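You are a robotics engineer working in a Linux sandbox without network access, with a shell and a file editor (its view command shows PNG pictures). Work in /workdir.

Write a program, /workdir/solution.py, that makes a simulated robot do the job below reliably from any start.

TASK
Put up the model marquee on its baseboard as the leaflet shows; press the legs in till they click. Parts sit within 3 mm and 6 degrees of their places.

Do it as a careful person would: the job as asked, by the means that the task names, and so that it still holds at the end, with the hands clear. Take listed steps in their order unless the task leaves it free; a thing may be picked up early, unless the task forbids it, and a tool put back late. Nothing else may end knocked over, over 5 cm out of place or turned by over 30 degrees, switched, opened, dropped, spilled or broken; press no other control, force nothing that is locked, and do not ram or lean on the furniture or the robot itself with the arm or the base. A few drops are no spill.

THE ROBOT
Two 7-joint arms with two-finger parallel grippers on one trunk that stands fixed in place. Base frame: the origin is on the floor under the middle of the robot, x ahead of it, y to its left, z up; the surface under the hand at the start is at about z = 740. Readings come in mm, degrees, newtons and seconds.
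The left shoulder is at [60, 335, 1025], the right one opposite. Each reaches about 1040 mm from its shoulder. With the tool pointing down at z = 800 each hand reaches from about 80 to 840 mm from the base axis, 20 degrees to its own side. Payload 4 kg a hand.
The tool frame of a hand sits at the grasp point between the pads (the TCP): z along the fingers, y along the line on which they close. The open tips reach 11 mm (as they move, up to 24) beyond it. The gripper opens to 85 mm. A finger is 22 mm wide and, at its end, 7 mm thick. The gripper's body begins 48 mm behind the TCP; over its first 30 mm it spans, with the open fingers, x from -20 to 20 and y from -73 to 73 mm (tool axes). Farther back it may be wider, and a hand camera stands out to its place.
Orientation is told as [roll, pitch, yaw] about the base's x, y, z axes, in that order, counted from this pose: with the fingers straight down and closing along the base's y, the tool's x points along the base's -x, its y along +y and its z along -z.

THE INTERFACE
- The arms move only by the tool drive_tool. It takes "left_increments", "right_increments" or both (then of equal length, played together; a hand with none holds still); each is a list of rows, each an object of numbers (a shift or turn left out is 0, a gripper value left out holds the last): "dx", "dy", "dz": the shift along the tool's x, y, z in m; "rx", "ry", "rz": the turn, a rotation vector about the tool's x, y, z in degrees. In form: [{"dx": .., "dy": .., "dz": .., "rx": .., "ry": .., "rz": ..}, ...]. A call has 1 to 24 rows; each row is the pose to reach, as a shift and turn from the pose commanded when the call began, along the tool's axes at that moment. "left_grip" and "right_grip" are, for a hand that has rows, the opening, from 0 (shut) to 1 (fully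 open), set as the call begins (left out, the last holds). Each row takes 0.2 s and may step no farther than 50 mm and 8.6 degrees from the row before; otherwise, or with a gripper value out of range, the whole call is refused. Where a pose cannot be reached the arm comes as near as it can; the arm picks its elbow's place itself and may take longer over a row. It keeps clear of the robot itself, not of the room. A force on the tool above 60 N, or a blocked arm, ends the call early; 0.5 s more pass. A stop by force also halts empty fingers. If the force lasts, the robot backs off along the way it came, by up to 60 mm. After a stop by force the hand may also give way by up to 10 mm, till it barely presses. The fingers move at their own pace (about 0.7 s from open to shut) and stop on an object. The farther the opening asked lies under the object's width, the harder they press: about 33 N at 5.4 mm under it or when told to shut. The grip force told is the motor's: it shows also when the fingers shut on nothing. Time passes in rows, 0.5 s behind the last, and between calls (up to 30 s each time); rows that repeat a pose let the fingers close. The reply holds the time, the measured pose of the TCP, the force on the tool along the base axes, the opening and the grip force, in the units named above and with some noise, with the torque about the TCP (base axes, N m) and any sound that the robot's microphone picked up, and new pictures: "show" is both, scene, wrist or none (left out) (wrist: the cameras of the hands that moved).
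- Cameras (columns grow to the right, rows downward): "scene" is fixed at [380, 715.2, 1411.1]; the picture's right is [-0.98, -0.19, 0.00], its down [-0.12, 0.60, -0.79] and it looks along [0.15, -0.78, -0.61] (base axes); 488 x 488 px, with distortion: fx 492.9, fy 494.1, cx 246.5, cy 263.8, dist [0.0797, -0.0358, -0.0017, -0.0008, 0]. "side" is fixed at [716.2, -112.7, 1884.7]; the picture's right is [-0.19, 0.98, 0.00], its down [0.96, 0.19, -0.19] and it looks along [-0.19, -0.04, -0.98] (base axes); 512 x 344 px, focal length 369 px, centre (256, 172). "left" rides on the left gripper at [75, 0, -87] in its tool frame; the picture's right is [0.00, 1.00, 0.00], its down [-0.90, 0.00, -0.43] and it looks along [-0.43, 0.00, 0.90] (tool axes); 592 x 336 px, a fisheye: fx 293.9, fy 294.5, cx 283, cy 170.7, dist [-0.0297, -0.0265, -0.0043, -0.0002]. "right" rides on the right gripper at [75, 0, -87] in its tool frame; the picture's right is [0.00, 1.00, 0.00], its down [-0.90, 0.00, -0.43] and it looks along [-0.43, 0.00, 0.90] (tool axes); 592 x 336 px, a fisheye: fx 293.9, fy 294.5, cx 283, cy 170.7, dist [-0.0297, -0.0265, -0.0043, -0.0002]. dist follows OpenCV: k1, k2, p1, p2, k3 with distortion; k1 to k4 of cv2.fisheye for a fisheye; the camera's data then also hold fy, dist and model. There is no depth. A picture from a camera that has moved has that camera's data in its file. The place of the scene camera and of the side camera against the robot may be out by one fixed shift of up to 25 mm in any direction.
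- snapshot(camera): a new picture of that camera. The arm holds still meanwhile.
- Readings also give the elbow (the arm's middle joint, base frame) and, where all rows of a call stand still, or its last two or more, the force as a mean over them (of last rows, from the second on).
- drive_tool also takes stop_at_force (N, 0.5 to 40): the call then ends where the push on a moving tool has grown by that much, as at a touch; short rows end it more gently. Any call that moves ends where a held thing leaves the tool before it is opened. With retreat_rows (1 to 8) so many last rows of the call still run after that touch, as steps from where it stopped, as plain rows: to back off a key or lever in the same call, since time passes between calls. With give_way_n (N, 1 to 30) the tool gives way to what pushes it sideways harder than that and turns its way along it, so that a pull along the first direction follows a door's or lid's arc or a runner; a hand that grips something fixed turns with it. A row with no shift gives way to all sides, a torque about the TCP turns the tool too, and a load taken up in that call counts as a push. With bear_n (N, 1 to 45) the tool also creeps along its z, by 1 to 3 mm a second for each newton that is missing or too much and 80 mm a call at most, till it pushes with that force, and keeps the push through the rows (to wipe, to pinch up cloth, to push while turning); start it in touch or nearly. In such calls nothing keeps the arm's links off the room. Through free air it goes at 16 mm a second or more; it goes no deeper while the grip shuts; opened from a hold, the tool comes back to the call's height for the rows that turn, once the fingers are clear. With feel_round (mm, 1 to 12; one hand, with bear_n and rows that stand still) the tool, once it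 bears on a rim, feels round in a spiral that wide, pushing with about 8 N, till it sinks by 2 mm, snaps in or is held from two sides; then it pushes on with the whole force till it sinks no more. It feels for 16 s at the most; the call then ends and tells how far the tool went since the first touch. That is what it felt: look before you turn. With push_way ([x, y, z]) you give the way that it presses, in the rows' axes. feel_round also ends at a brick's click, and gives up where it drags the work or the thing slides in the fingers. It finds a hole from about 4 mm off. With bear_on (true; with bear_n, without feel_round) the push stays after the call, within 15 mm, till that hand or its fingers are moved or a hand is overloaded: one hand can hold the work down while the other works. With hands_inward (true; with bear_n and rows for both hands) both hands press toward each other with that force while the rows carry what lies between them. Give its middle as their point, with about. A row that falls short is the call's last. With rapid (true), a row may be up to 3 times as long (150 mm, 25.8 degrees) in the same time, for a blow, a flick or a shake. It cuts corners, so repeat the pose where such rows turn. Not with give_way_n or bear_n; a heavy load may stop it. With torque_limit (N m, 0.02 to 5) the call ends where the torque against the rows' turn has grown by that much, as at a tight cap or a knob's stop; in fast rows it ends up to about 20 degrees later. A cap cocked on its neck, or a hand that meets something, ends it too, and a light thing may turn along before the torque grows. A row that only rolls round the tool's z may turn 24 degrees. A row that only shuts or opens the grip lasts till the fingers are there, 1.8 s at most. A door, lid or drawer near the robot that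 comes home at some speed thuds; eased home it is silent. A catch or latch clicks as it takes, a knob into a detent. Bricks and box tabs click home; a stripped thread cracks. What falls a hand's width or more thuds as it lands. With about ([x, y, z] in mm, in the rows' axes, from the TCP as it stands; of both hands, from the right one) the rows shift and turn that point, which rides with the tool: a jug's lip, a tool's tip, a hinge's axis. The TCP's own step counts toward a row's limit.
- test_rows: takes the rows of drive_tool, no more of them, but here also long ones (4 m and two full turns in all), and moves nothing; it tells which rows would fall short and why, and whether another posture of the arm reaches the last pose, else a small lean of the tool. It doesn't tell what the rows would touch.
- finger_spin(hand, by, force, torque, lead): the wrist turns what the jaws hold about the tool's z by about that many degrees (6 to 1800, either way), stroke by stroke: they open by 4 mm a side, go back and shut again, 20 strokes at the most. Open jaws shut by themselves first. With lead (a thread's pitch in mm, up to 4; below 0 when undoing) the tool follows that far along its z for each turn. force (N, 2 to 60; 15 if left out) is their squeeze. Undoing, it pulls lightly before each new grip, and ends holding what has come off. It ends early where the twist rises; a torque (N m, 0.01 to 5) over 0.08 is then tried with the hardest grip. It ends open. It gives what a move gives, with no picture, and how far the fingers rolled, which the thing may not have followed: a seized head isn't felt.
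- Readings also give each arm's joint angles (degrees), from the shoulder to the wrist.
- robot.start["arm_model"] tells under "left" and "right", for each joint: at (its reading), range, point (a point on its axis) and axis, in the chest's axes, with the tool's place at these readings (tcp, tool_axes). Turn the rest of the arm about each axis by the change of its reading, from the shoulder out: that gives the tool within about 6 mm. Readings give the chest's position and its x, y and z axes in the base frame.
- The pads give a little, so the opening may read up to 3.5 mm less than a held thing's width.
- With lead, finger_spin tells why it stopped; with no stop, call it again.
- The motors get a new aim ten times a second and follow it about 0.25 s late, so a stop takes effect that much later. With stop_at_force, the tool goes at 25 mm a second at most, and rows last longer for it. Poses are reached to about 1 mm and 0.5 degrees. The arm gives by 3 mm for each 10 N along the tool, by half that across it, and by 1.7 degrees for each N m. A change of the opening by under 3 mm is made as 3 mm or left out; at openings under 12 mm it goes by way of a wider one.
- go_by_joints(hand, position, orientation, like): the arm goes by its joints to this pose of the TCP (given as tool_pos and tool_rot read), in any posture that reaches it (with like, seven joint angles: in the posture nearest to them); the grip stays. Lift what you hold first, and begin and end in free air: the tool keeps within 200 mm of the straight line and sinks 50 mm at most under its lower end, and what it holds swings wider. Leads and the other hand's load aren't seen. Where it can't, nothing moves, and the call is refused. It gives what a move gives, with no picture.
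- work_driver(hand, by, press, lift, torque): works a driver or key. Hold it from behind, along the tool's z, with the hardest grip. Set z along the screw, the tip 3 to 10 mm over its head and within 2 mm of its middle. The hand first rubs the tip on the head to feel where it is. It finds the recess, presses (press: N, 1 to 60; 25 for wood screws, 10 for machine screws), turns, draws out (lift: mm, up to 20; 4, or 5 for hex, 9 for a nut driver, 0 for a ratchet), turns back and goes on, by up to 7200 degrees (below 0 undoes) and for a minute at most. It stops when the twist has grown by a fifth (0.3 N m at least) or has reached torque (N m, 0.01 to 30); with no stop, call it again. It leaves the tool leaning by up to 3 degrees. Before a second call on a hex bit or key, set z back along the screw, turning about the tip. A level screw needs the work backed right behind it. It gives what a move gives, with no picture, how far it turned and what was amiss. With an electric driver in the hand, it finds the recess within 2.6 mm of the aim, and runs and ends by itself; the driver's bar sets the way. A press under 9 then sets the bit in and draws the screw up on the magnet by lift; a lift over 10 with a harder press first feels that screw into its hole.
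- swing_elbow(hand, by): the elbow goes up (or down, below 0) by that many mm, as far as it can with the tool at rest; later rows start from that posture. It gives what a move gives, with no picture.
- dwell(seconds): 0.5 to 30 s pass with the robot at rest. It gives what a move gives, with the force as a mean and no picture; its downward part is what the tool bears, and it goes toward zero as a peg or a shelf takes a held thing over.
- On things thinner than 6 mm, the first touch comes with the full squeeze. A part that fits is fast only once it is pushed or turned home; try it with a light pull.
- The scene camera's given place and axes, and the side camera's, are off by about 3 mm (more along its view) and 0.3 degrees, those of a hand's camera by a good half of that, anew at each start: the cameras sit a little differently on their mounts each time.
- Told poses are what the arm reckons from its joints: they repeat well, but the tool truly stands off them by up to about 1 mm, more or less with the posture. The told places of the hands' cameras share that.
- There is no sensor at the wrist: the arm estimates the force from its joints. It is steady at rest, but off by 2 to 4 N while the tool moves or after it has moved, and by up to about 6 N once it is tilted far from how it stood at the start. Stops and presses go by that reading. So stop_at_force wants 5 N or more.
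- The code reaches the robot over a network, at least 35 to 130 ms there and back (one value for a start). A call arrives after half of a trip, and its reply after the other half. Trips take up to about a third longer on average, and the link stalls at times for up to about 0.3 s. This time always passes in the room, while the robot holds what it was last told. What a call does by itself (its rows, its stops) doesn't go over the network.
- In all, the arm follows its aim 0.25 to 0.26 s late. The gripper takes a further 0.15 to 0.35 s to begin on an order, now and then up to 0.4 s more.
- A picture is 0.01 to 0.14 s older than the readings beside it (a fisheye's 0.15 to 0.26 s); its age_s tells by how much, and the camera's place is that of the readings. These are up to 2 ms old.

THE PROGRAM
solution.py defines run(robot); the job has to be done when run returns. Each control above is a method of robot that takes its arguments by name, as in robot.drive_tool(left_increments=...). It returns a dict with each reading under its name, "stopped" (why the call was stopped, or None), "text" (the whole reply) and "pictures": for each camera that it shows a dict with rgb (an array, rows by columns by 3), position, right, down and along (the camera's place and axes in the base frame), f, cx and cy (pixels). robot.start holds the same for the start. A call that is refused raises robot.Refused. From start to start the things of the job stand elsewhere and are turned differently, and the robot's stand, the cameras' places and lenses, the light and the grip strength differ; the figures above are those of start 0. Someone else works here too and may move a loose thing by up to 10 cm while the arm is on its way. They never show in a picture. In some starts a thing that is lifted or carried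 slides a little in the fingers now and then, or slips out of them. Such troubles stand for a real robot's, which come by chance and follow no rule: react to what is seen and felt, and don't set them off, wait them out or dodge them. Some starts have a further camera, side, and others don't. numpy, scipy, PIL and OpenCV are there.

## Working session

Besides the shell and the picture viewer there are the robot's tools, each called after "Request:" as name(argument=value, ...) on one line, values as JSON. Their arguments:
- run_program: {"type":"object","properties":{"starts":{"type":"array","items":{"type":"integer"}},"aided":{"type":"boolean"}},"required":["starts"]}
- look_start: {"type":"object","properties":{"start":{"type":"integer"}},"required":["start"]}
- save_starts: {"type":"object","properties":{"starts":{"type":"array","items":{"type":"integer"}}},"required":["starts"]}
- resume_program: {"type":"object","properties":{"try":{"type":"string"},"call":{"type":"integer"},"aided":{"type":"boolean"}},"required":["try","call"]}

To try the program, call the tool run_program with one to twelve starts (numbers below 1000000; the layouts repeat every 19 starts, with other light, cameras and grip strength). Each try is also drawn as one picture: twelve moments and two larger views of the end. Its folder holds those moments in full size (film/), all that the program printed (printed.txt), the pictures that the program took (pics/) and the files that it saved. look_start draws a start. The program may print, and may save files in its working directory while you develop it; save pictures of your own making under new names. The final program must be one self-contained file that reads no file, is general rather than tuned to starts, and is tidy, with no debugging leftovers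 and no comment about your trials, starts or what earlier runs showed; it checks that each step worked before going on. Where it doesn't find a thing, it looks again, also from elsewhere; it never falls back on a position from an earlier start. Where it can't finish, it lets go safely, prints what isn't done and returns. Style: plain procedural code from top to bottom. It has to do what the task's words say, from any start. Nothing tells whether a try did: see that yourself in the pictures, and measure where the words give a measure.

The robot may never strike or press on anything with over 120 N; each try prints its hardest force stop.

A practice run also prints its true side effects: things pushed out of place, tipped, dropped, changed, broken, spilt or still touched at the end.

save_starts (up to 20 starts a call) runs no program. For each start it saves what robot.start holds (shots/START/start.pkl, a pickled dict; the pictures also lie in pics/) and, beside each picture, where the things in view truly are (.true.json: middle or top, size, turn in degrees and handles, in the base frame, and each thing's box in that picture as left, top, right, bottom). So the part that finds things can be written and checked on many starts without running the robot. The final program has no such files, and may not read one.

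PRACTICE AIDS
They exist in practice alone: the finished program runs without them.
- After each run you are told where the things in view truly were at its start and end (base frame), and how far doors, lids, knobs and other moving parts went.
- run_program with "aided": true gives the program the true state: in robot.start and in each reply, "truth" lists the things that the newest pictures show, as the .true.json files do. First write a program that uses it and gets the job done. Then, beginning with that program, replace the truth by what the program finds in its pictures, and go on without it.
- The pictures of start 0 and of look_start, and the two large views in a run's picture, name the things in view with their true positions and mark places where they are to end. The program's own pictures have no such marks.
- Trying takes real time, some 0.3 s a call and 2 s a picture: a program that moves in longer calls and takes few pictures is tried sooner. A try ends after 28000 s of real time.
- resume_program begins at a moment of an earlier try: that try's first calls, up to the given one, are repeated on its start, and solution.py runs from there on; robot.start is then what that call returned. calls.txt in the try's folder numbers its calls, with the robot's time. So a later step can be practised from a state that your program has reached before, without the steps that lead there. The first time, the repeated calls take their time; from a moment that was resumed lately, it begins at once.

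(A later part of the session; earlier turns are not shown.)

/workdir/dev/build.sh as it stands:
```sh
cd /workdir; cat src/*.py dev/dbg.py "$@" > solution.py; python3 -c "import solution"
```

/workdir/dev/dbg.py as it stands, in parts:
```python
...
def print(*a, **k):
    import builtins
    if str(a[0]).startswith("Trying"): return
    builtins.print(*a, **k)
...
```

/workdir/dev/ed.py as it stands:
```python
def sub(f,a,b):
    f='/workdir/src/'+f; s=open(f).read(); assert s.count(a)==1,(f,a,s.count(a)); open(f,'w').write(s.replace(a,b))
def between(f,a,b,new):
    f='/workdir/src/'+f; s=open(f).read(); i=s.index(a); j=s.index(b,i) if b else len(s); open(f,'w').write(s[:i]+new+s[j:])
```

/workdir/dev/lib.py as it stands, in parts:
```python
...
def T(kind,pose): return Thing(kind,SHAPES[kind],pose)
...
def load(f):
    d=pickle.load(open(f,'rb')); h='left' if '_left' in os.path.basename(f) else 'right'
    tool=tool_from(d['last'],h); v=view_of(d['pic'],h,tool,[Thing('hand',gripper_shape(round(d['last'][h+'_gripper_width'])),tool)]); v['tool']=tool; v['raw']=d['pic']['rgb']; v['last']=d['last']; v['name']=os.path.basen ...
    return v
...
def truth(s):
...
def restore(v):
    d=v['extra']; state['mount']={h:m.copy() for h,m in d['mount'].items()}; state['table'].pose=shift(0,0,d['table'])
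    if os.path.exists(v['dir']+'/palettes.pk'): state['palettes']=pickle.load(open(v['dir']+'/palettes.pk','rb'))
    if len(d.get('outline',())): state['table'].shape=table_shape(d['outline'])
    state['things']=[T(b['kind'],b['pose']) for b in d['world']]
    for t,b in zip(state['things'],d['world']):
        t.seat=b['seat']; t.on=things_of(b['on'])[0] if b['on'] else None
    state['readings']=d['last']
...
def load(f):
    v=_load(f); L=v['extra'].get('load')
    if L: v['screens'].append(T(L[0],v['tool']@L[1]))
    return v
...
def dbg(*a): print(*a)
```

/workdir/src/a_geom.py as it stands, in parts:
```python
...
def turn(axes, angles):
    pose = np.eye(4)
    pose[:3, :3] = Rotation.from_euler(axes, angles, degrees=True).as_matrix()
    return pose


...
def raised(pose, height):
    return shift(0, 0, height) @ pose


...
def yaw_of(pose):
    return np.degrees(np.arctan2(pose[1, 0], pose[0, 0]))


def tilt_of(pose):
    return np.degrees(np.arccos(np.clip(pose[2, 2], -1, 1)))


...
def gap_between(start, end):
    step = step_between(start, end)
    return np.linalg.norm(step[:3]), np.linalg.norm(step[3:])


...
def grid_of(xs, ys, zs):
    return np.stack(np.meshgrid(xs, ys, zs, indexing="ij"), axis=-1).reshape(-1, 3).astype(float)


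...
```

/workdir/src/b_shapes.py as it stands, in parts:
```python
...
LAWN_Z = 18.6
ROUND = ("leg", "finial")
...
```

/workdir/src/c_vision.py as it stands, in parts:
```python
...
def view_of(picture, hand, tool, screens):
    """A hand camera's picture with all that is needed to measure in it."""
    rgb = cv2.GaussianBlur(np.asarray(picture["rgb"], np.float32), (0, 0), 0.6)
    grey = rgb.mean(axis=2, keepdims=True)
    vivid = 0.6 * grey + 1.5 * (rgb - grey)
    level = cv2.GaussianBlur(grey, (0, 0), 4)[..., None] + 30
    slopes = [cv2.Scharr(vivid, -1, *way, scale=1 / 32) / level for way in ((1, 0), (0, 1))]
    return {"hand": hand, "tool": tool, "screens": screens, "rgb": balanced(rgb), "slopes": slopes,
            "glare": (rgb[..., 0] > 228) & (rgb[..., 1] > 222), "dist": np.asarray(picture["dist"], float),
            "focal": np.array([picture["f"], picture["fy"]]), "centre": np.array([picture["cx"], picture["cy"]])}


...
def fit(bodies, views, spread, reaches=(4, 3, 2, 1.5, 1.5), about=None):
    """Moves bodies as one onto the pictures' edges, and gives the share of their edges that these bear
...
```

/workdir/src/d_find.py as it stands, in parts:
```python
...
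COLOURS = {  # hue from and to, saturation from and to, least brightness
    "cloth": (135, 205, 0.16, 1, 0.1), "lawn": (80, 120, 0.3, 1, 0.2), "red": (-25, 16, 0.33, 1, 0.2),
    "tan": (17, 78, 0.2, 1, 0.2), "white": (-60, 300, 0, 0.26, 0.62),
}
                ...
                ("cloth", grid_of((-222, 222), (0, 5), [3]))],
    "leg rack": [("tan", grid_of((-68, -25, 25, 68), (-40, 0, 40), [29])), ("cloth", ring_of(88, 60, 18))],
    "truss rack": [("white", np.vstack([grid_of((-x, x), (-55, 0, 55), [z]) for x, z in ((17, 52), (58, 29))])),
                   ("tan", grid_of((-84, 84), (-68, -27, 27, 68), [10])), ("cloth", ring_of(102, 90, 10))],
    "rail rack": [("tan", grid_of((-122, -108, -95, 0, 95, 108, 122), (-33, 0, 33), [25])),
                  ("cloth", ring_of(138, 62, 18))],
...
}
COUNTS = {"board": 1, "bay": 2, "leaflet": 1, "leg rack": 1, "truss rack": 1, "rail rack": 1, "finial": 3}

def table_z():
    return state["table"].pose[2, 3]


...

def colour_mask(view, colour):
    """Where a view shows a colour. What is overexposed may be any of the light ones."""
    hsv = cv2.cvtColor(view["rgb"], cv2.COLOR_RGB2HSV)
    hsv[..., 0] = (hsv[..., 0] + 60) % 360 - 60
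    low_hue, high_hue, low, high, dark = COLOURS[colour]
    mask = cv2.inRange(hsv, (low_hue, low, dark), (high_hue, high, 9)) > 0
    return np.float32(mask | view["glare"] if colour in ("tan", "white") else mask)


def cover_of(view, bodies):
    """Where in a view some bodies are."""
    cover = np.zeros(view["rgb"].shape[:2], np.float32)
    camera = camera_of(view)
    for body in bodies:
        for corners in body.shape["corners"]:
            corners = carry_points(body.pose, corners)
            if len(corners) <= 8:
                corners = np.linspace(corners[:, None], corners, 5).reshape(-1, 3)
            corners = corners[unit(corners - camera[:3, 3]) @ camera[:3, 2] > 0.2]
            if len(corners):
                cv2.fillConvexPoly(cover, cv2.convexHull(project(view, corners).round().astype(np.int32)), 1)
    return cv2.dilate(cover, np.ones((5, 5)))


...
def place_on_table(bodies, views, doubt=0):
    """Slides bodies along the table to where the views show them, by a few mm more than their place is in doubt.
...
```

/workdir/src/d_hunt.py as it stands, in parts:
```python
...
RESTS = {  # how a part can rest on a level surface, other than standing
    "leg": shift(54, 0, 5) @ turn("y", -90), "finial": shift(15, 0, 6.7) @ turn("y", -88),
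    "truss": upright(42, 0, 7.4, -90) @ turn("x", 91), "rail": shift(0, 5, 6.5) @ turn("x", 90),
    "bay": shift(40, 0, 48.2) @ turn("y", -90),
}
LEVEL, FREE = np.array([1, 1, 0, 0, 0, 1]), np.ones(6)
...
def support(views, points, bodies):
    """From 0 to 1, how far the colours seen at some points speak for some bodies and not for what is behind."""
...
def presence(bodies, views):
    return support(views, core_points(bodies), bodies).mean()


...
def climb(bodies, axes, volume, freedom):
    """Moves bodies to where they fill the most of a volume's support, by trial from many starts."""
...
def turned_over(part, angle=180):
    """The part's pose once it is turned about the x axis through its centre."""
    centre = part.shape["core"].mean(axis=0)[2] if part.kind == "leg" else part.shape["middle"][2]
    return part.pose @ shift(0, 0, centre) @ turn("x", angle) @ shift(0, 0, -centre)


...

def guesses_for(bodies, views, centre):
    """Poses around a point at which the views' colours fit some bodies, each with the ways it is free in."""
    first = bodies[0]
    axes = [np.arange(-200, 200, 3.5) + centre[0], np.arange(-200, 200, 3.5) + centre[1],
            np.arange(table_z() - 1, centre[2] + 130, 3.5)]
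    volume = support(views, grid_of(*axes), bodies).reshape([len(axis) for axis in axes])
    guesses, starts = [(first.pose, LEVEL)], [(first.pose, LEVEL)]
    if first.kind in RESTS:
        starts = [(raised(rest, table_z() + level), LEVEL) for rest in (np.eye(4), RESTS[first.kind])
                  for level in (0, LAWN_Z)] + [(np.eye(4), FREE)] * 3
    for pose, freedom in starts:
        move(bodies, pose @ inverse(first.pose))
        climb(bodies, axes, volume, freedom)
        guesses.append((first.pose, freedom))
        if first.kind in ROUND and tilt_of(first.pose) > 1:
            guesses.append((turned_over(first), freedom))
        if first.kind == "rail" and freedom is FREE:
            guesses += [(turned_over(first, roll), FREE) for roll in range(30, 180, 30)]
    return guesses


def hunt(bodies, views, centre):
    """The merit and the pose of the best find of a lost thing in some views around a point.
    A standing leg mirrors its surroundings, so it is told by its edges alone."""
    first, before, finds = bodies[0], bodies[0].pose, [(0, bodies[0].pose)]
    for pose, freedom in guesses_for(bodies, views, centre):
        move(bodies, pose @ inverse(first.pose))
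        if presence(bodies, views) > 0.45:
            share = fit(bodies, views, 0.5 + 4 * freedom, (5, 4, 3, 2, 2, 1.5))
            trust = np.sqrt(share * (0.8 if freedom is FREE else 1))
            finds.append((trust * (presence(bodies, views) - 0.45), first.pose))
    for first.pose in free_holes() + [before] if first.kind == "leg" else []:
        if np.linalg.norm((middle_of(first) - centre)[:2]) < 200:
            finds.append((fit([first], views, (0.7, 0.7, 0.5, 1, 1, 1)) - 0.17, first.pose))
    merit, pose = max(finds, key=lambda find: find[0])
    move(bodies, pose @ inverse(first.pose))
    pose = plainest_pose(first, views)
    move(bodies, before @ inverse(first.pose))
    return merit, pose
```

View /workdir/tmp/m.png

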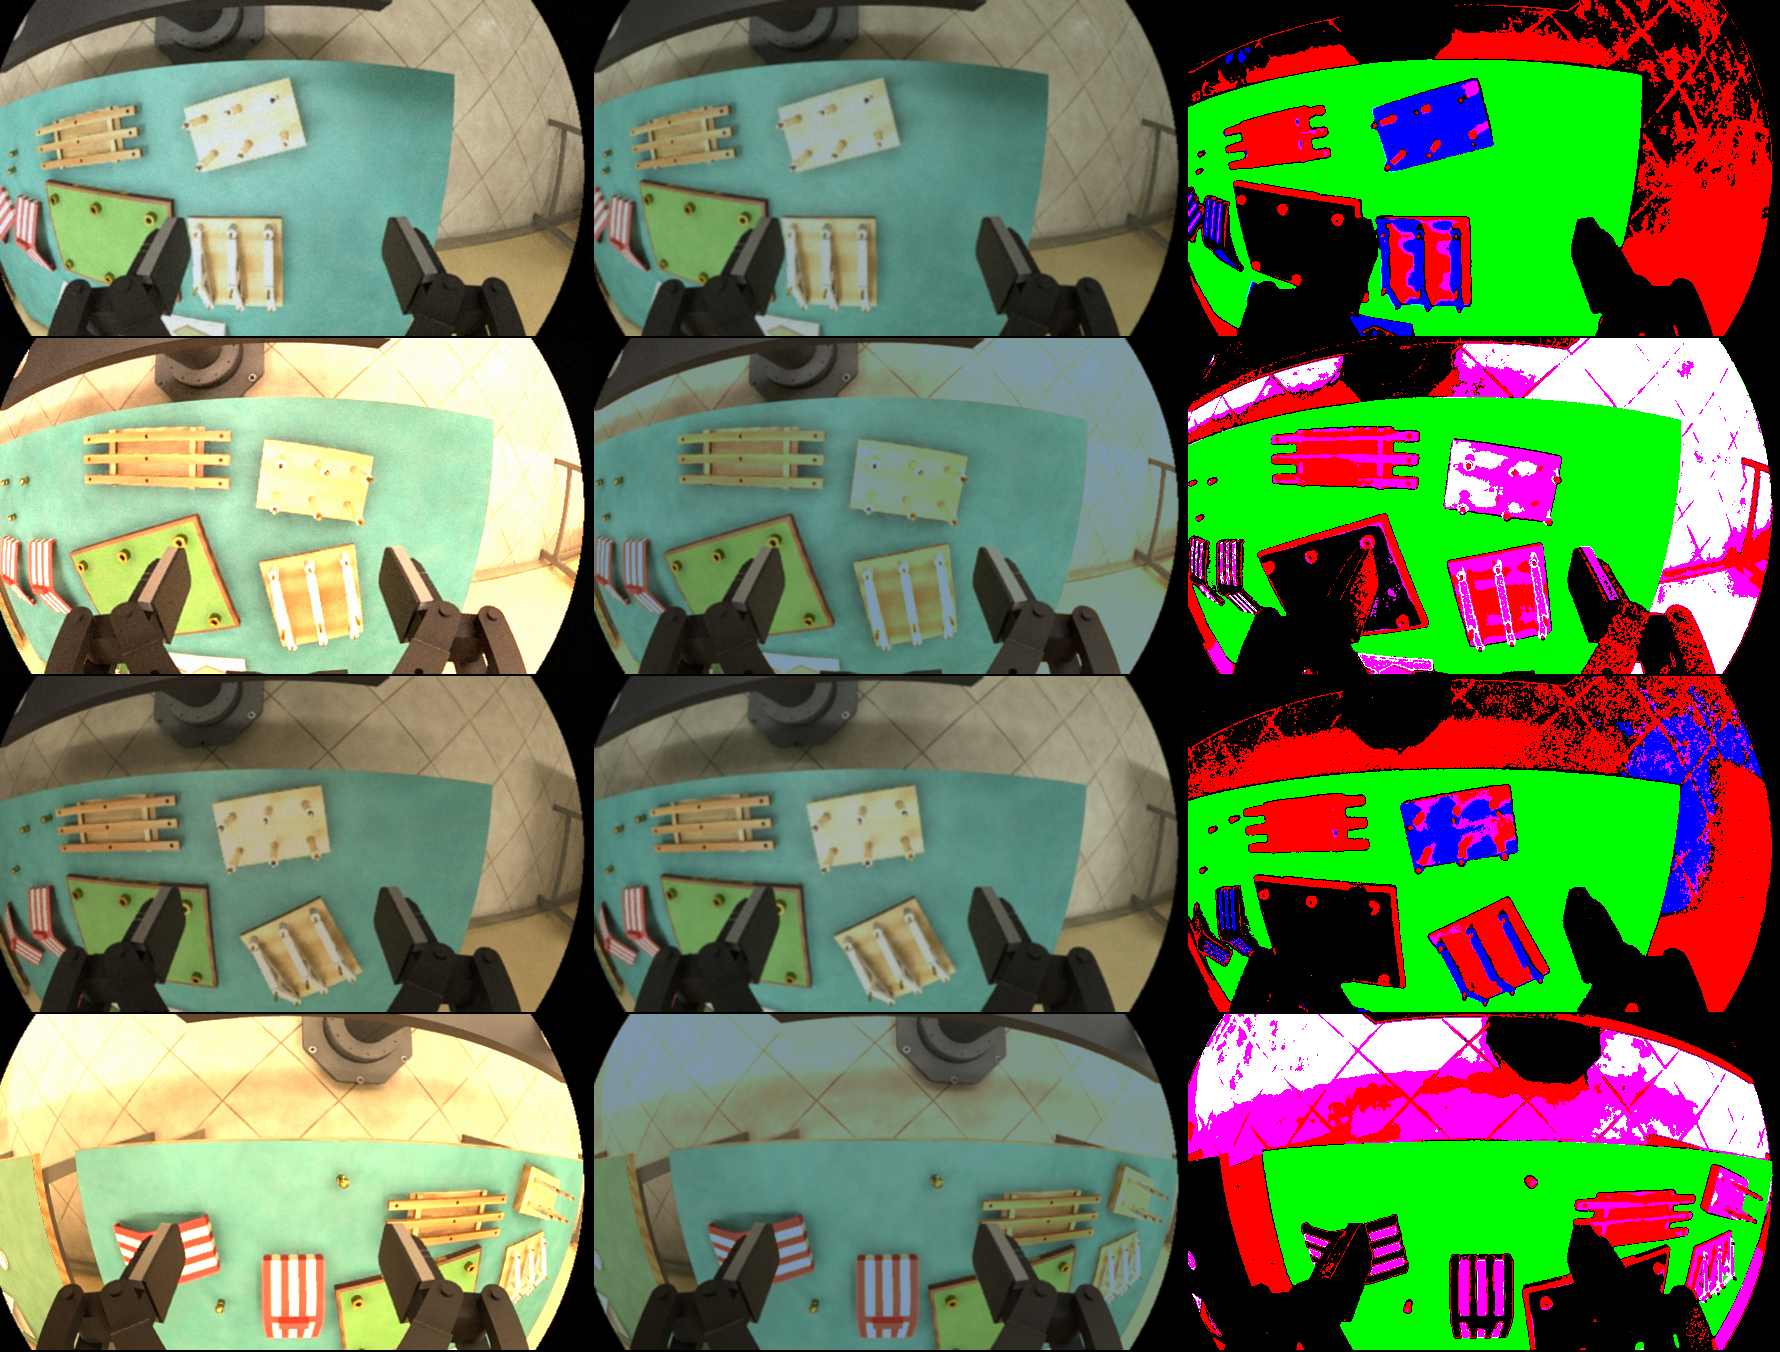

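```bash
cd /workdir/dev; python3 - <<'E'
from ed import *
sub('c_vision.py','''"glare": (rgb[..., 0] > 228) & (rgb[..., 1] > 222), "dist": np.asarray(picture["dist"], float),
            "focal": np.array([picture["f"], picture["fy"]]), "centre": np.array([picture["cx"], picture["cy"]])}''',
'''"glare": np.all(rgb[..., :2] > brightest, axis=2), "dist": np.asarray(picture["dist"], float),
            "focal": np.array([picture["f"], picture["fy"]]), "centre": np.array([picture["cx"], picture["cy"]])}''')
sub('c_vision.py','''    return {"hand": hand, "tool": tool, "screens"''','''    brightest = np.maximum(0.9 * np.percentile(rgb[..., :2], 99.5, axis=(0, 1)), 180)
    return {"hand": hand, "tool": tool, "screens"''')
between('d_find.py','def colour_mask','def cover_of','''def colour_mask(view, colour):
    """Where a view shows a colour. What is overexposed counts as white."""
    if colour == "pale":
        return np.maximum(colour_mask(view, "tan"), colour_mask(view, "white"))
    hsv = cv2.cvtColor(view["rgb"], cv2.COLOR_RGB2HSV)
    hsv[..., 0] = (hsv[..., 0] + 60) % 360 - 60
    low_hue, high_hue, low, high, dark = COLOURS[colour]
    mask = cv2.inRange(hsv, (low_hue, low, dark), (high_hue, high, 9)) > 0
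    return np.float32(np.where(view["glare"], colour == "white", mask))


''')
sub('d_find.py','"leg rack": [("tan"','"leg rack": [("pale"')
sub('d_find.py','("tan", grid_of((-84','("pale", grid_of((-84')
sub('d_find.py','"rail rack": [("tan"','"rail rack": [("pale"')
sub('d_find.py','"leg rack": 1, "truss rack": 1, "rail rack": 1,','"rail rack": 1, "truss rack": 1, "leg rack": 1,')
E
(OMP_NUM_THREADS=1 python3 n6.py 0 0 1 2 > ../tmp/n5a.txt 2>&1 &  OMP_NUM_THREADS=1 python3 n6.py 1 0 1 2 > ../tmp/n5b.txt 2>&1; wait); cat ../tmp/n5?.txt | sed 's/array//g'
```

```text
board 48 true [0.29 0.33 0.43] false [0. 0. 0.]
bay 48 true [0.27 0.33 0.49] false [0.   0.03 0.04]
leaflet 48 true [0.31 0.34 0.42] false [0.16 0.2  0.23]
rail rack 48 true [0.2  0.24 0.29] false [0.04 0.06 0.07]
truss rack 48 true [0.19 0.21 0.33] false [0.02 0.04 0.04]
leg rack 48 true [0.21 0.22 0.31] false [0.02 0.04 0.05]
finial 48 true [0.16 0.18 0.3 ] false [0.05 0.11 0.15]
board 48 true [0.15 0.31 0.47] false [0. 0. 0.]
bay 48 true [0.17 0.25 0.51] false [0. 0. 0.]
leaflet 48 true [0.2  0.32 0.4 ] false [0.15 0.21 0.22]
rail rack 48 true [0.21 0.22 0.32] false [0.04 0.06 0.06]
truss rack 48 true [0.18 0.21 0.32] false [0.02 0.03 0.04]
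leg rack 48 true [0.26 0.28 0.35] false [0.03 0.04 0.04]
finial 48 true [0.16 0.18 0.3 ] false [0.04 0.07 0.1 ]
```

```bash
cd /workdir/dev; python3 - <<'E'
from ed import *
between('d_hunt.py','def guesses_for','def hunt','''def guesses_for(bodies, views, centre):
    """Poses around a point at which the views' colours fit some bodies, each with the ways it is free in.
    A rack or the board is taken to be turned by less than a quarter turn."""
    first, before = bodies[0], bodies[0].pose
    axes = [np.arange(-200, 200, 3.5) + centre[0], np.arange(-200, 200, 3.5) + centre[1],
            np.arange(table_z() - 1, centre[2] + 130, 3.5)]
    volume = support(views, grid_of(*axes), bodies).reshape([len(axis) for axis in axes])
    guesses = [(before, LEVEL)]
    if first.kind not in RESTS:
        climb(bodies, axes, volume, LEVEL)
        return guesses + [(first.pose @ turn("z", 180 * (gap_between(before, first.pose)[1] > 90)), LEVEL)]
    starts = [(raised(rest, table_z() + level), LEVEL) for rest in (np.eye(4), RESTS[first.kind])
              for level in (0, LAWN_Z)]
    for first.pose, freedom in starts + [(np.eye(4), FREE)] * 3:
        climb(bodies, axes, volume, freedom)
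        guesses.append((first.pose, freedom))
        if first.kind in ROUND and tilt_of(first.pose) > 1:
            guesses.append((turned_over(first), freedom))
        if first.kind == "rail" and freedom is FREE:
            guesses += [(turned_over(first, roll), FREE) for roll in range(30, 180, 30)]
    return guesses


''')
sub('d_hunt.py','''            share = fit(bodies, views, 0.5 + 4 * freedom, (5, 4, 3, 2, 2, 1.5))
            trust = np.sqrt(share * (0.8 if freedom is FREE else 1))
            finds.append((trust * (presence(bodies, views) - 0.45), first.pose))
''','''            if first.kind in RESTS:
                share = fit(bodies, views, 0.5 + 4 * freedom, (5, 4, 3, 2, 2, 1.5))
                trust = np.sqrt(share * (0.8 if freedom is FREE else 1))
            else:
                trust = 2 * place_on_table(bodies, views, 26) - 0.3
            finds.append((max(trust, 0) * (presence(bodies, views) - 0.45), first.pose))
''')
E
cat > n8.py <<'E'
from lib import *
for run in sorted(glob.glob('/workdir/runs/015_*'))[int(sys.argv[1])::2]:
    s=int(run.split('start')[1]); F=sorted(glob.glob(run+'/s*examine*')); seen=0
    for l in open(run+'/dbg.txt'):
        w=l.split()
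        if w[1]=='FAKE': seen=0
        if w[1]=='hunt' and (w[2]=='board' or w[3]=='rack') and seen<2:
            seen+=1; n=int(w[0][1:-1]); V=[load(f) for f in F if int(os.path.basename(f)[1:5])<=n][-4:]; restore(V[-1])
            B=[T(*x) for x in V[-1]['extra']['lost'][0]]; c=np.array([float(x) for x in l.split('[')[-1].strip(']\n').split()]); t0=time.time()
            m,p=hunt(B,V,c); tr=truth(s)[B[0].kind][0]
            print(s,n,B[0].kind,len(B),round(m,2),(p-tr)[:3,3],round((yaw_of(p)-yaw_of(tr)+90)%180-90,1),round(time.time()-t0),flush=True)
E
(OMP_NUM_THREADS=1 python3 n8.py 0 > ../tmp/n5a.txt 2>&1 &  OMP_NUM_THREADS=1 python3 n8.py 1 > ../tmp/n5b.txt 2>&1; wait); cat ../tmp/n5?.txt
```

```text
48 52 board 1 0.44 [ 0.24 -0.16  0.72] 0.1 6
48 85 board 1 0.31 [-1.09 -0.2  -0.08] -0.0 5
50 44 leg rack 7 0.33 [ 0.24 -0.32  0.23] -0.0 6
50 53 leg rack 7 0.27 [-0.04 -0.4  -0.01] -0.0 6
50 102 board 3 0.38 [-0.36 -0.22  0.03] -0.5 6
50 113 board 3 0.34 [-0.26 -0.12 -0.24] -0.5 7
50 369 truss rack 2 0.34 [-0.49 -0.6   0.73] 0.4 6
50 378 truss rack 2 0.39 [-0.46 -0.54  0.52] 0.4 4
50 426 rail rack 3 0.28 [ 0.05 -0.02  1.17] 0.3 4
50 497 board 14 0.26 [ 0.02 -0.03 -0.06] -0.4 9
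50 506 board 14 0.3 [0.06 0.07 0.02] -0.4 7
52 81 leg rack 5 0.33 [ 0.29 -0.84  0.4 ] -0.1 5
52 90 leg rack 5 0.28 [ 0.28 -0.27  0.28] -0.1 4
52 157 board 6 0.31 [0.42 1.06 0.9 ] 0.2 6
52 166 board 6 0.25 [0.44 1.17 1.13] 0.2 6
52 237 truss rack 2 0.35 [-0.07  0.07  1.41] -0.5 5
52 246 truss rack 2 0.35 [-0.09 -0.13  1.2 ] -0.5 4
52 306 rail rack 2 0.19 [ 0.14 -0.14  0.98] -0.2 5
52 465 board 17 0.26 [ 0.05 -0.03  0.38] 0.2 8
52 474 board 17 0.26 [0.15 0.13 0.45] 0.2 9
49 102 board 2 0.47 [ 0.49 -0.25 -0.18] -0.5 7
49 111 board 2 0.45 [ 0.63 -0.76  0.5 ] -0.5 5
49 155 leg rack 5 0.25 [ 0.49 -0.01 -0.59] 0.3 6
49 164 leg rack 5 0.23 [ 0.29  0.17 -0.15] 0.1 5
51 111 leg rack 3 0.4 [-0.21  0.1  -0.27] 0.4 6
51 121 leg rack 3 0.41 [-0.08 -0.1  -0.2 ] 0.3 5
51 155 board 6 0.34 [ 1.29 -0.47  0.32] 0.0 7
51 164 board 6 0.32 [ 1.5  -0.47  0.82] 0.0 5
51 210 truss rack 4 0.32 [-0.08  0.1   1.26] 0.0 4
51 219 truss rack 4 0.34 [-0.05  0.04  0.95] 0.1 5
51 308 rail rack 2 0.22 [0.88 0.59 0.87] 0.2 5
51 317 rail rack 2 0.25 [1.13 0.41 1.22] 0.3 4
51 336 board 12 0.28 [0.6  0.18 0.19] 0.0 7
51 345 board 12 0.26 [0.5  0.09 0.27] 0.0 7
```

```bash
cd /workdir; bash dev/build.sh
```

```text
(no output)
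```

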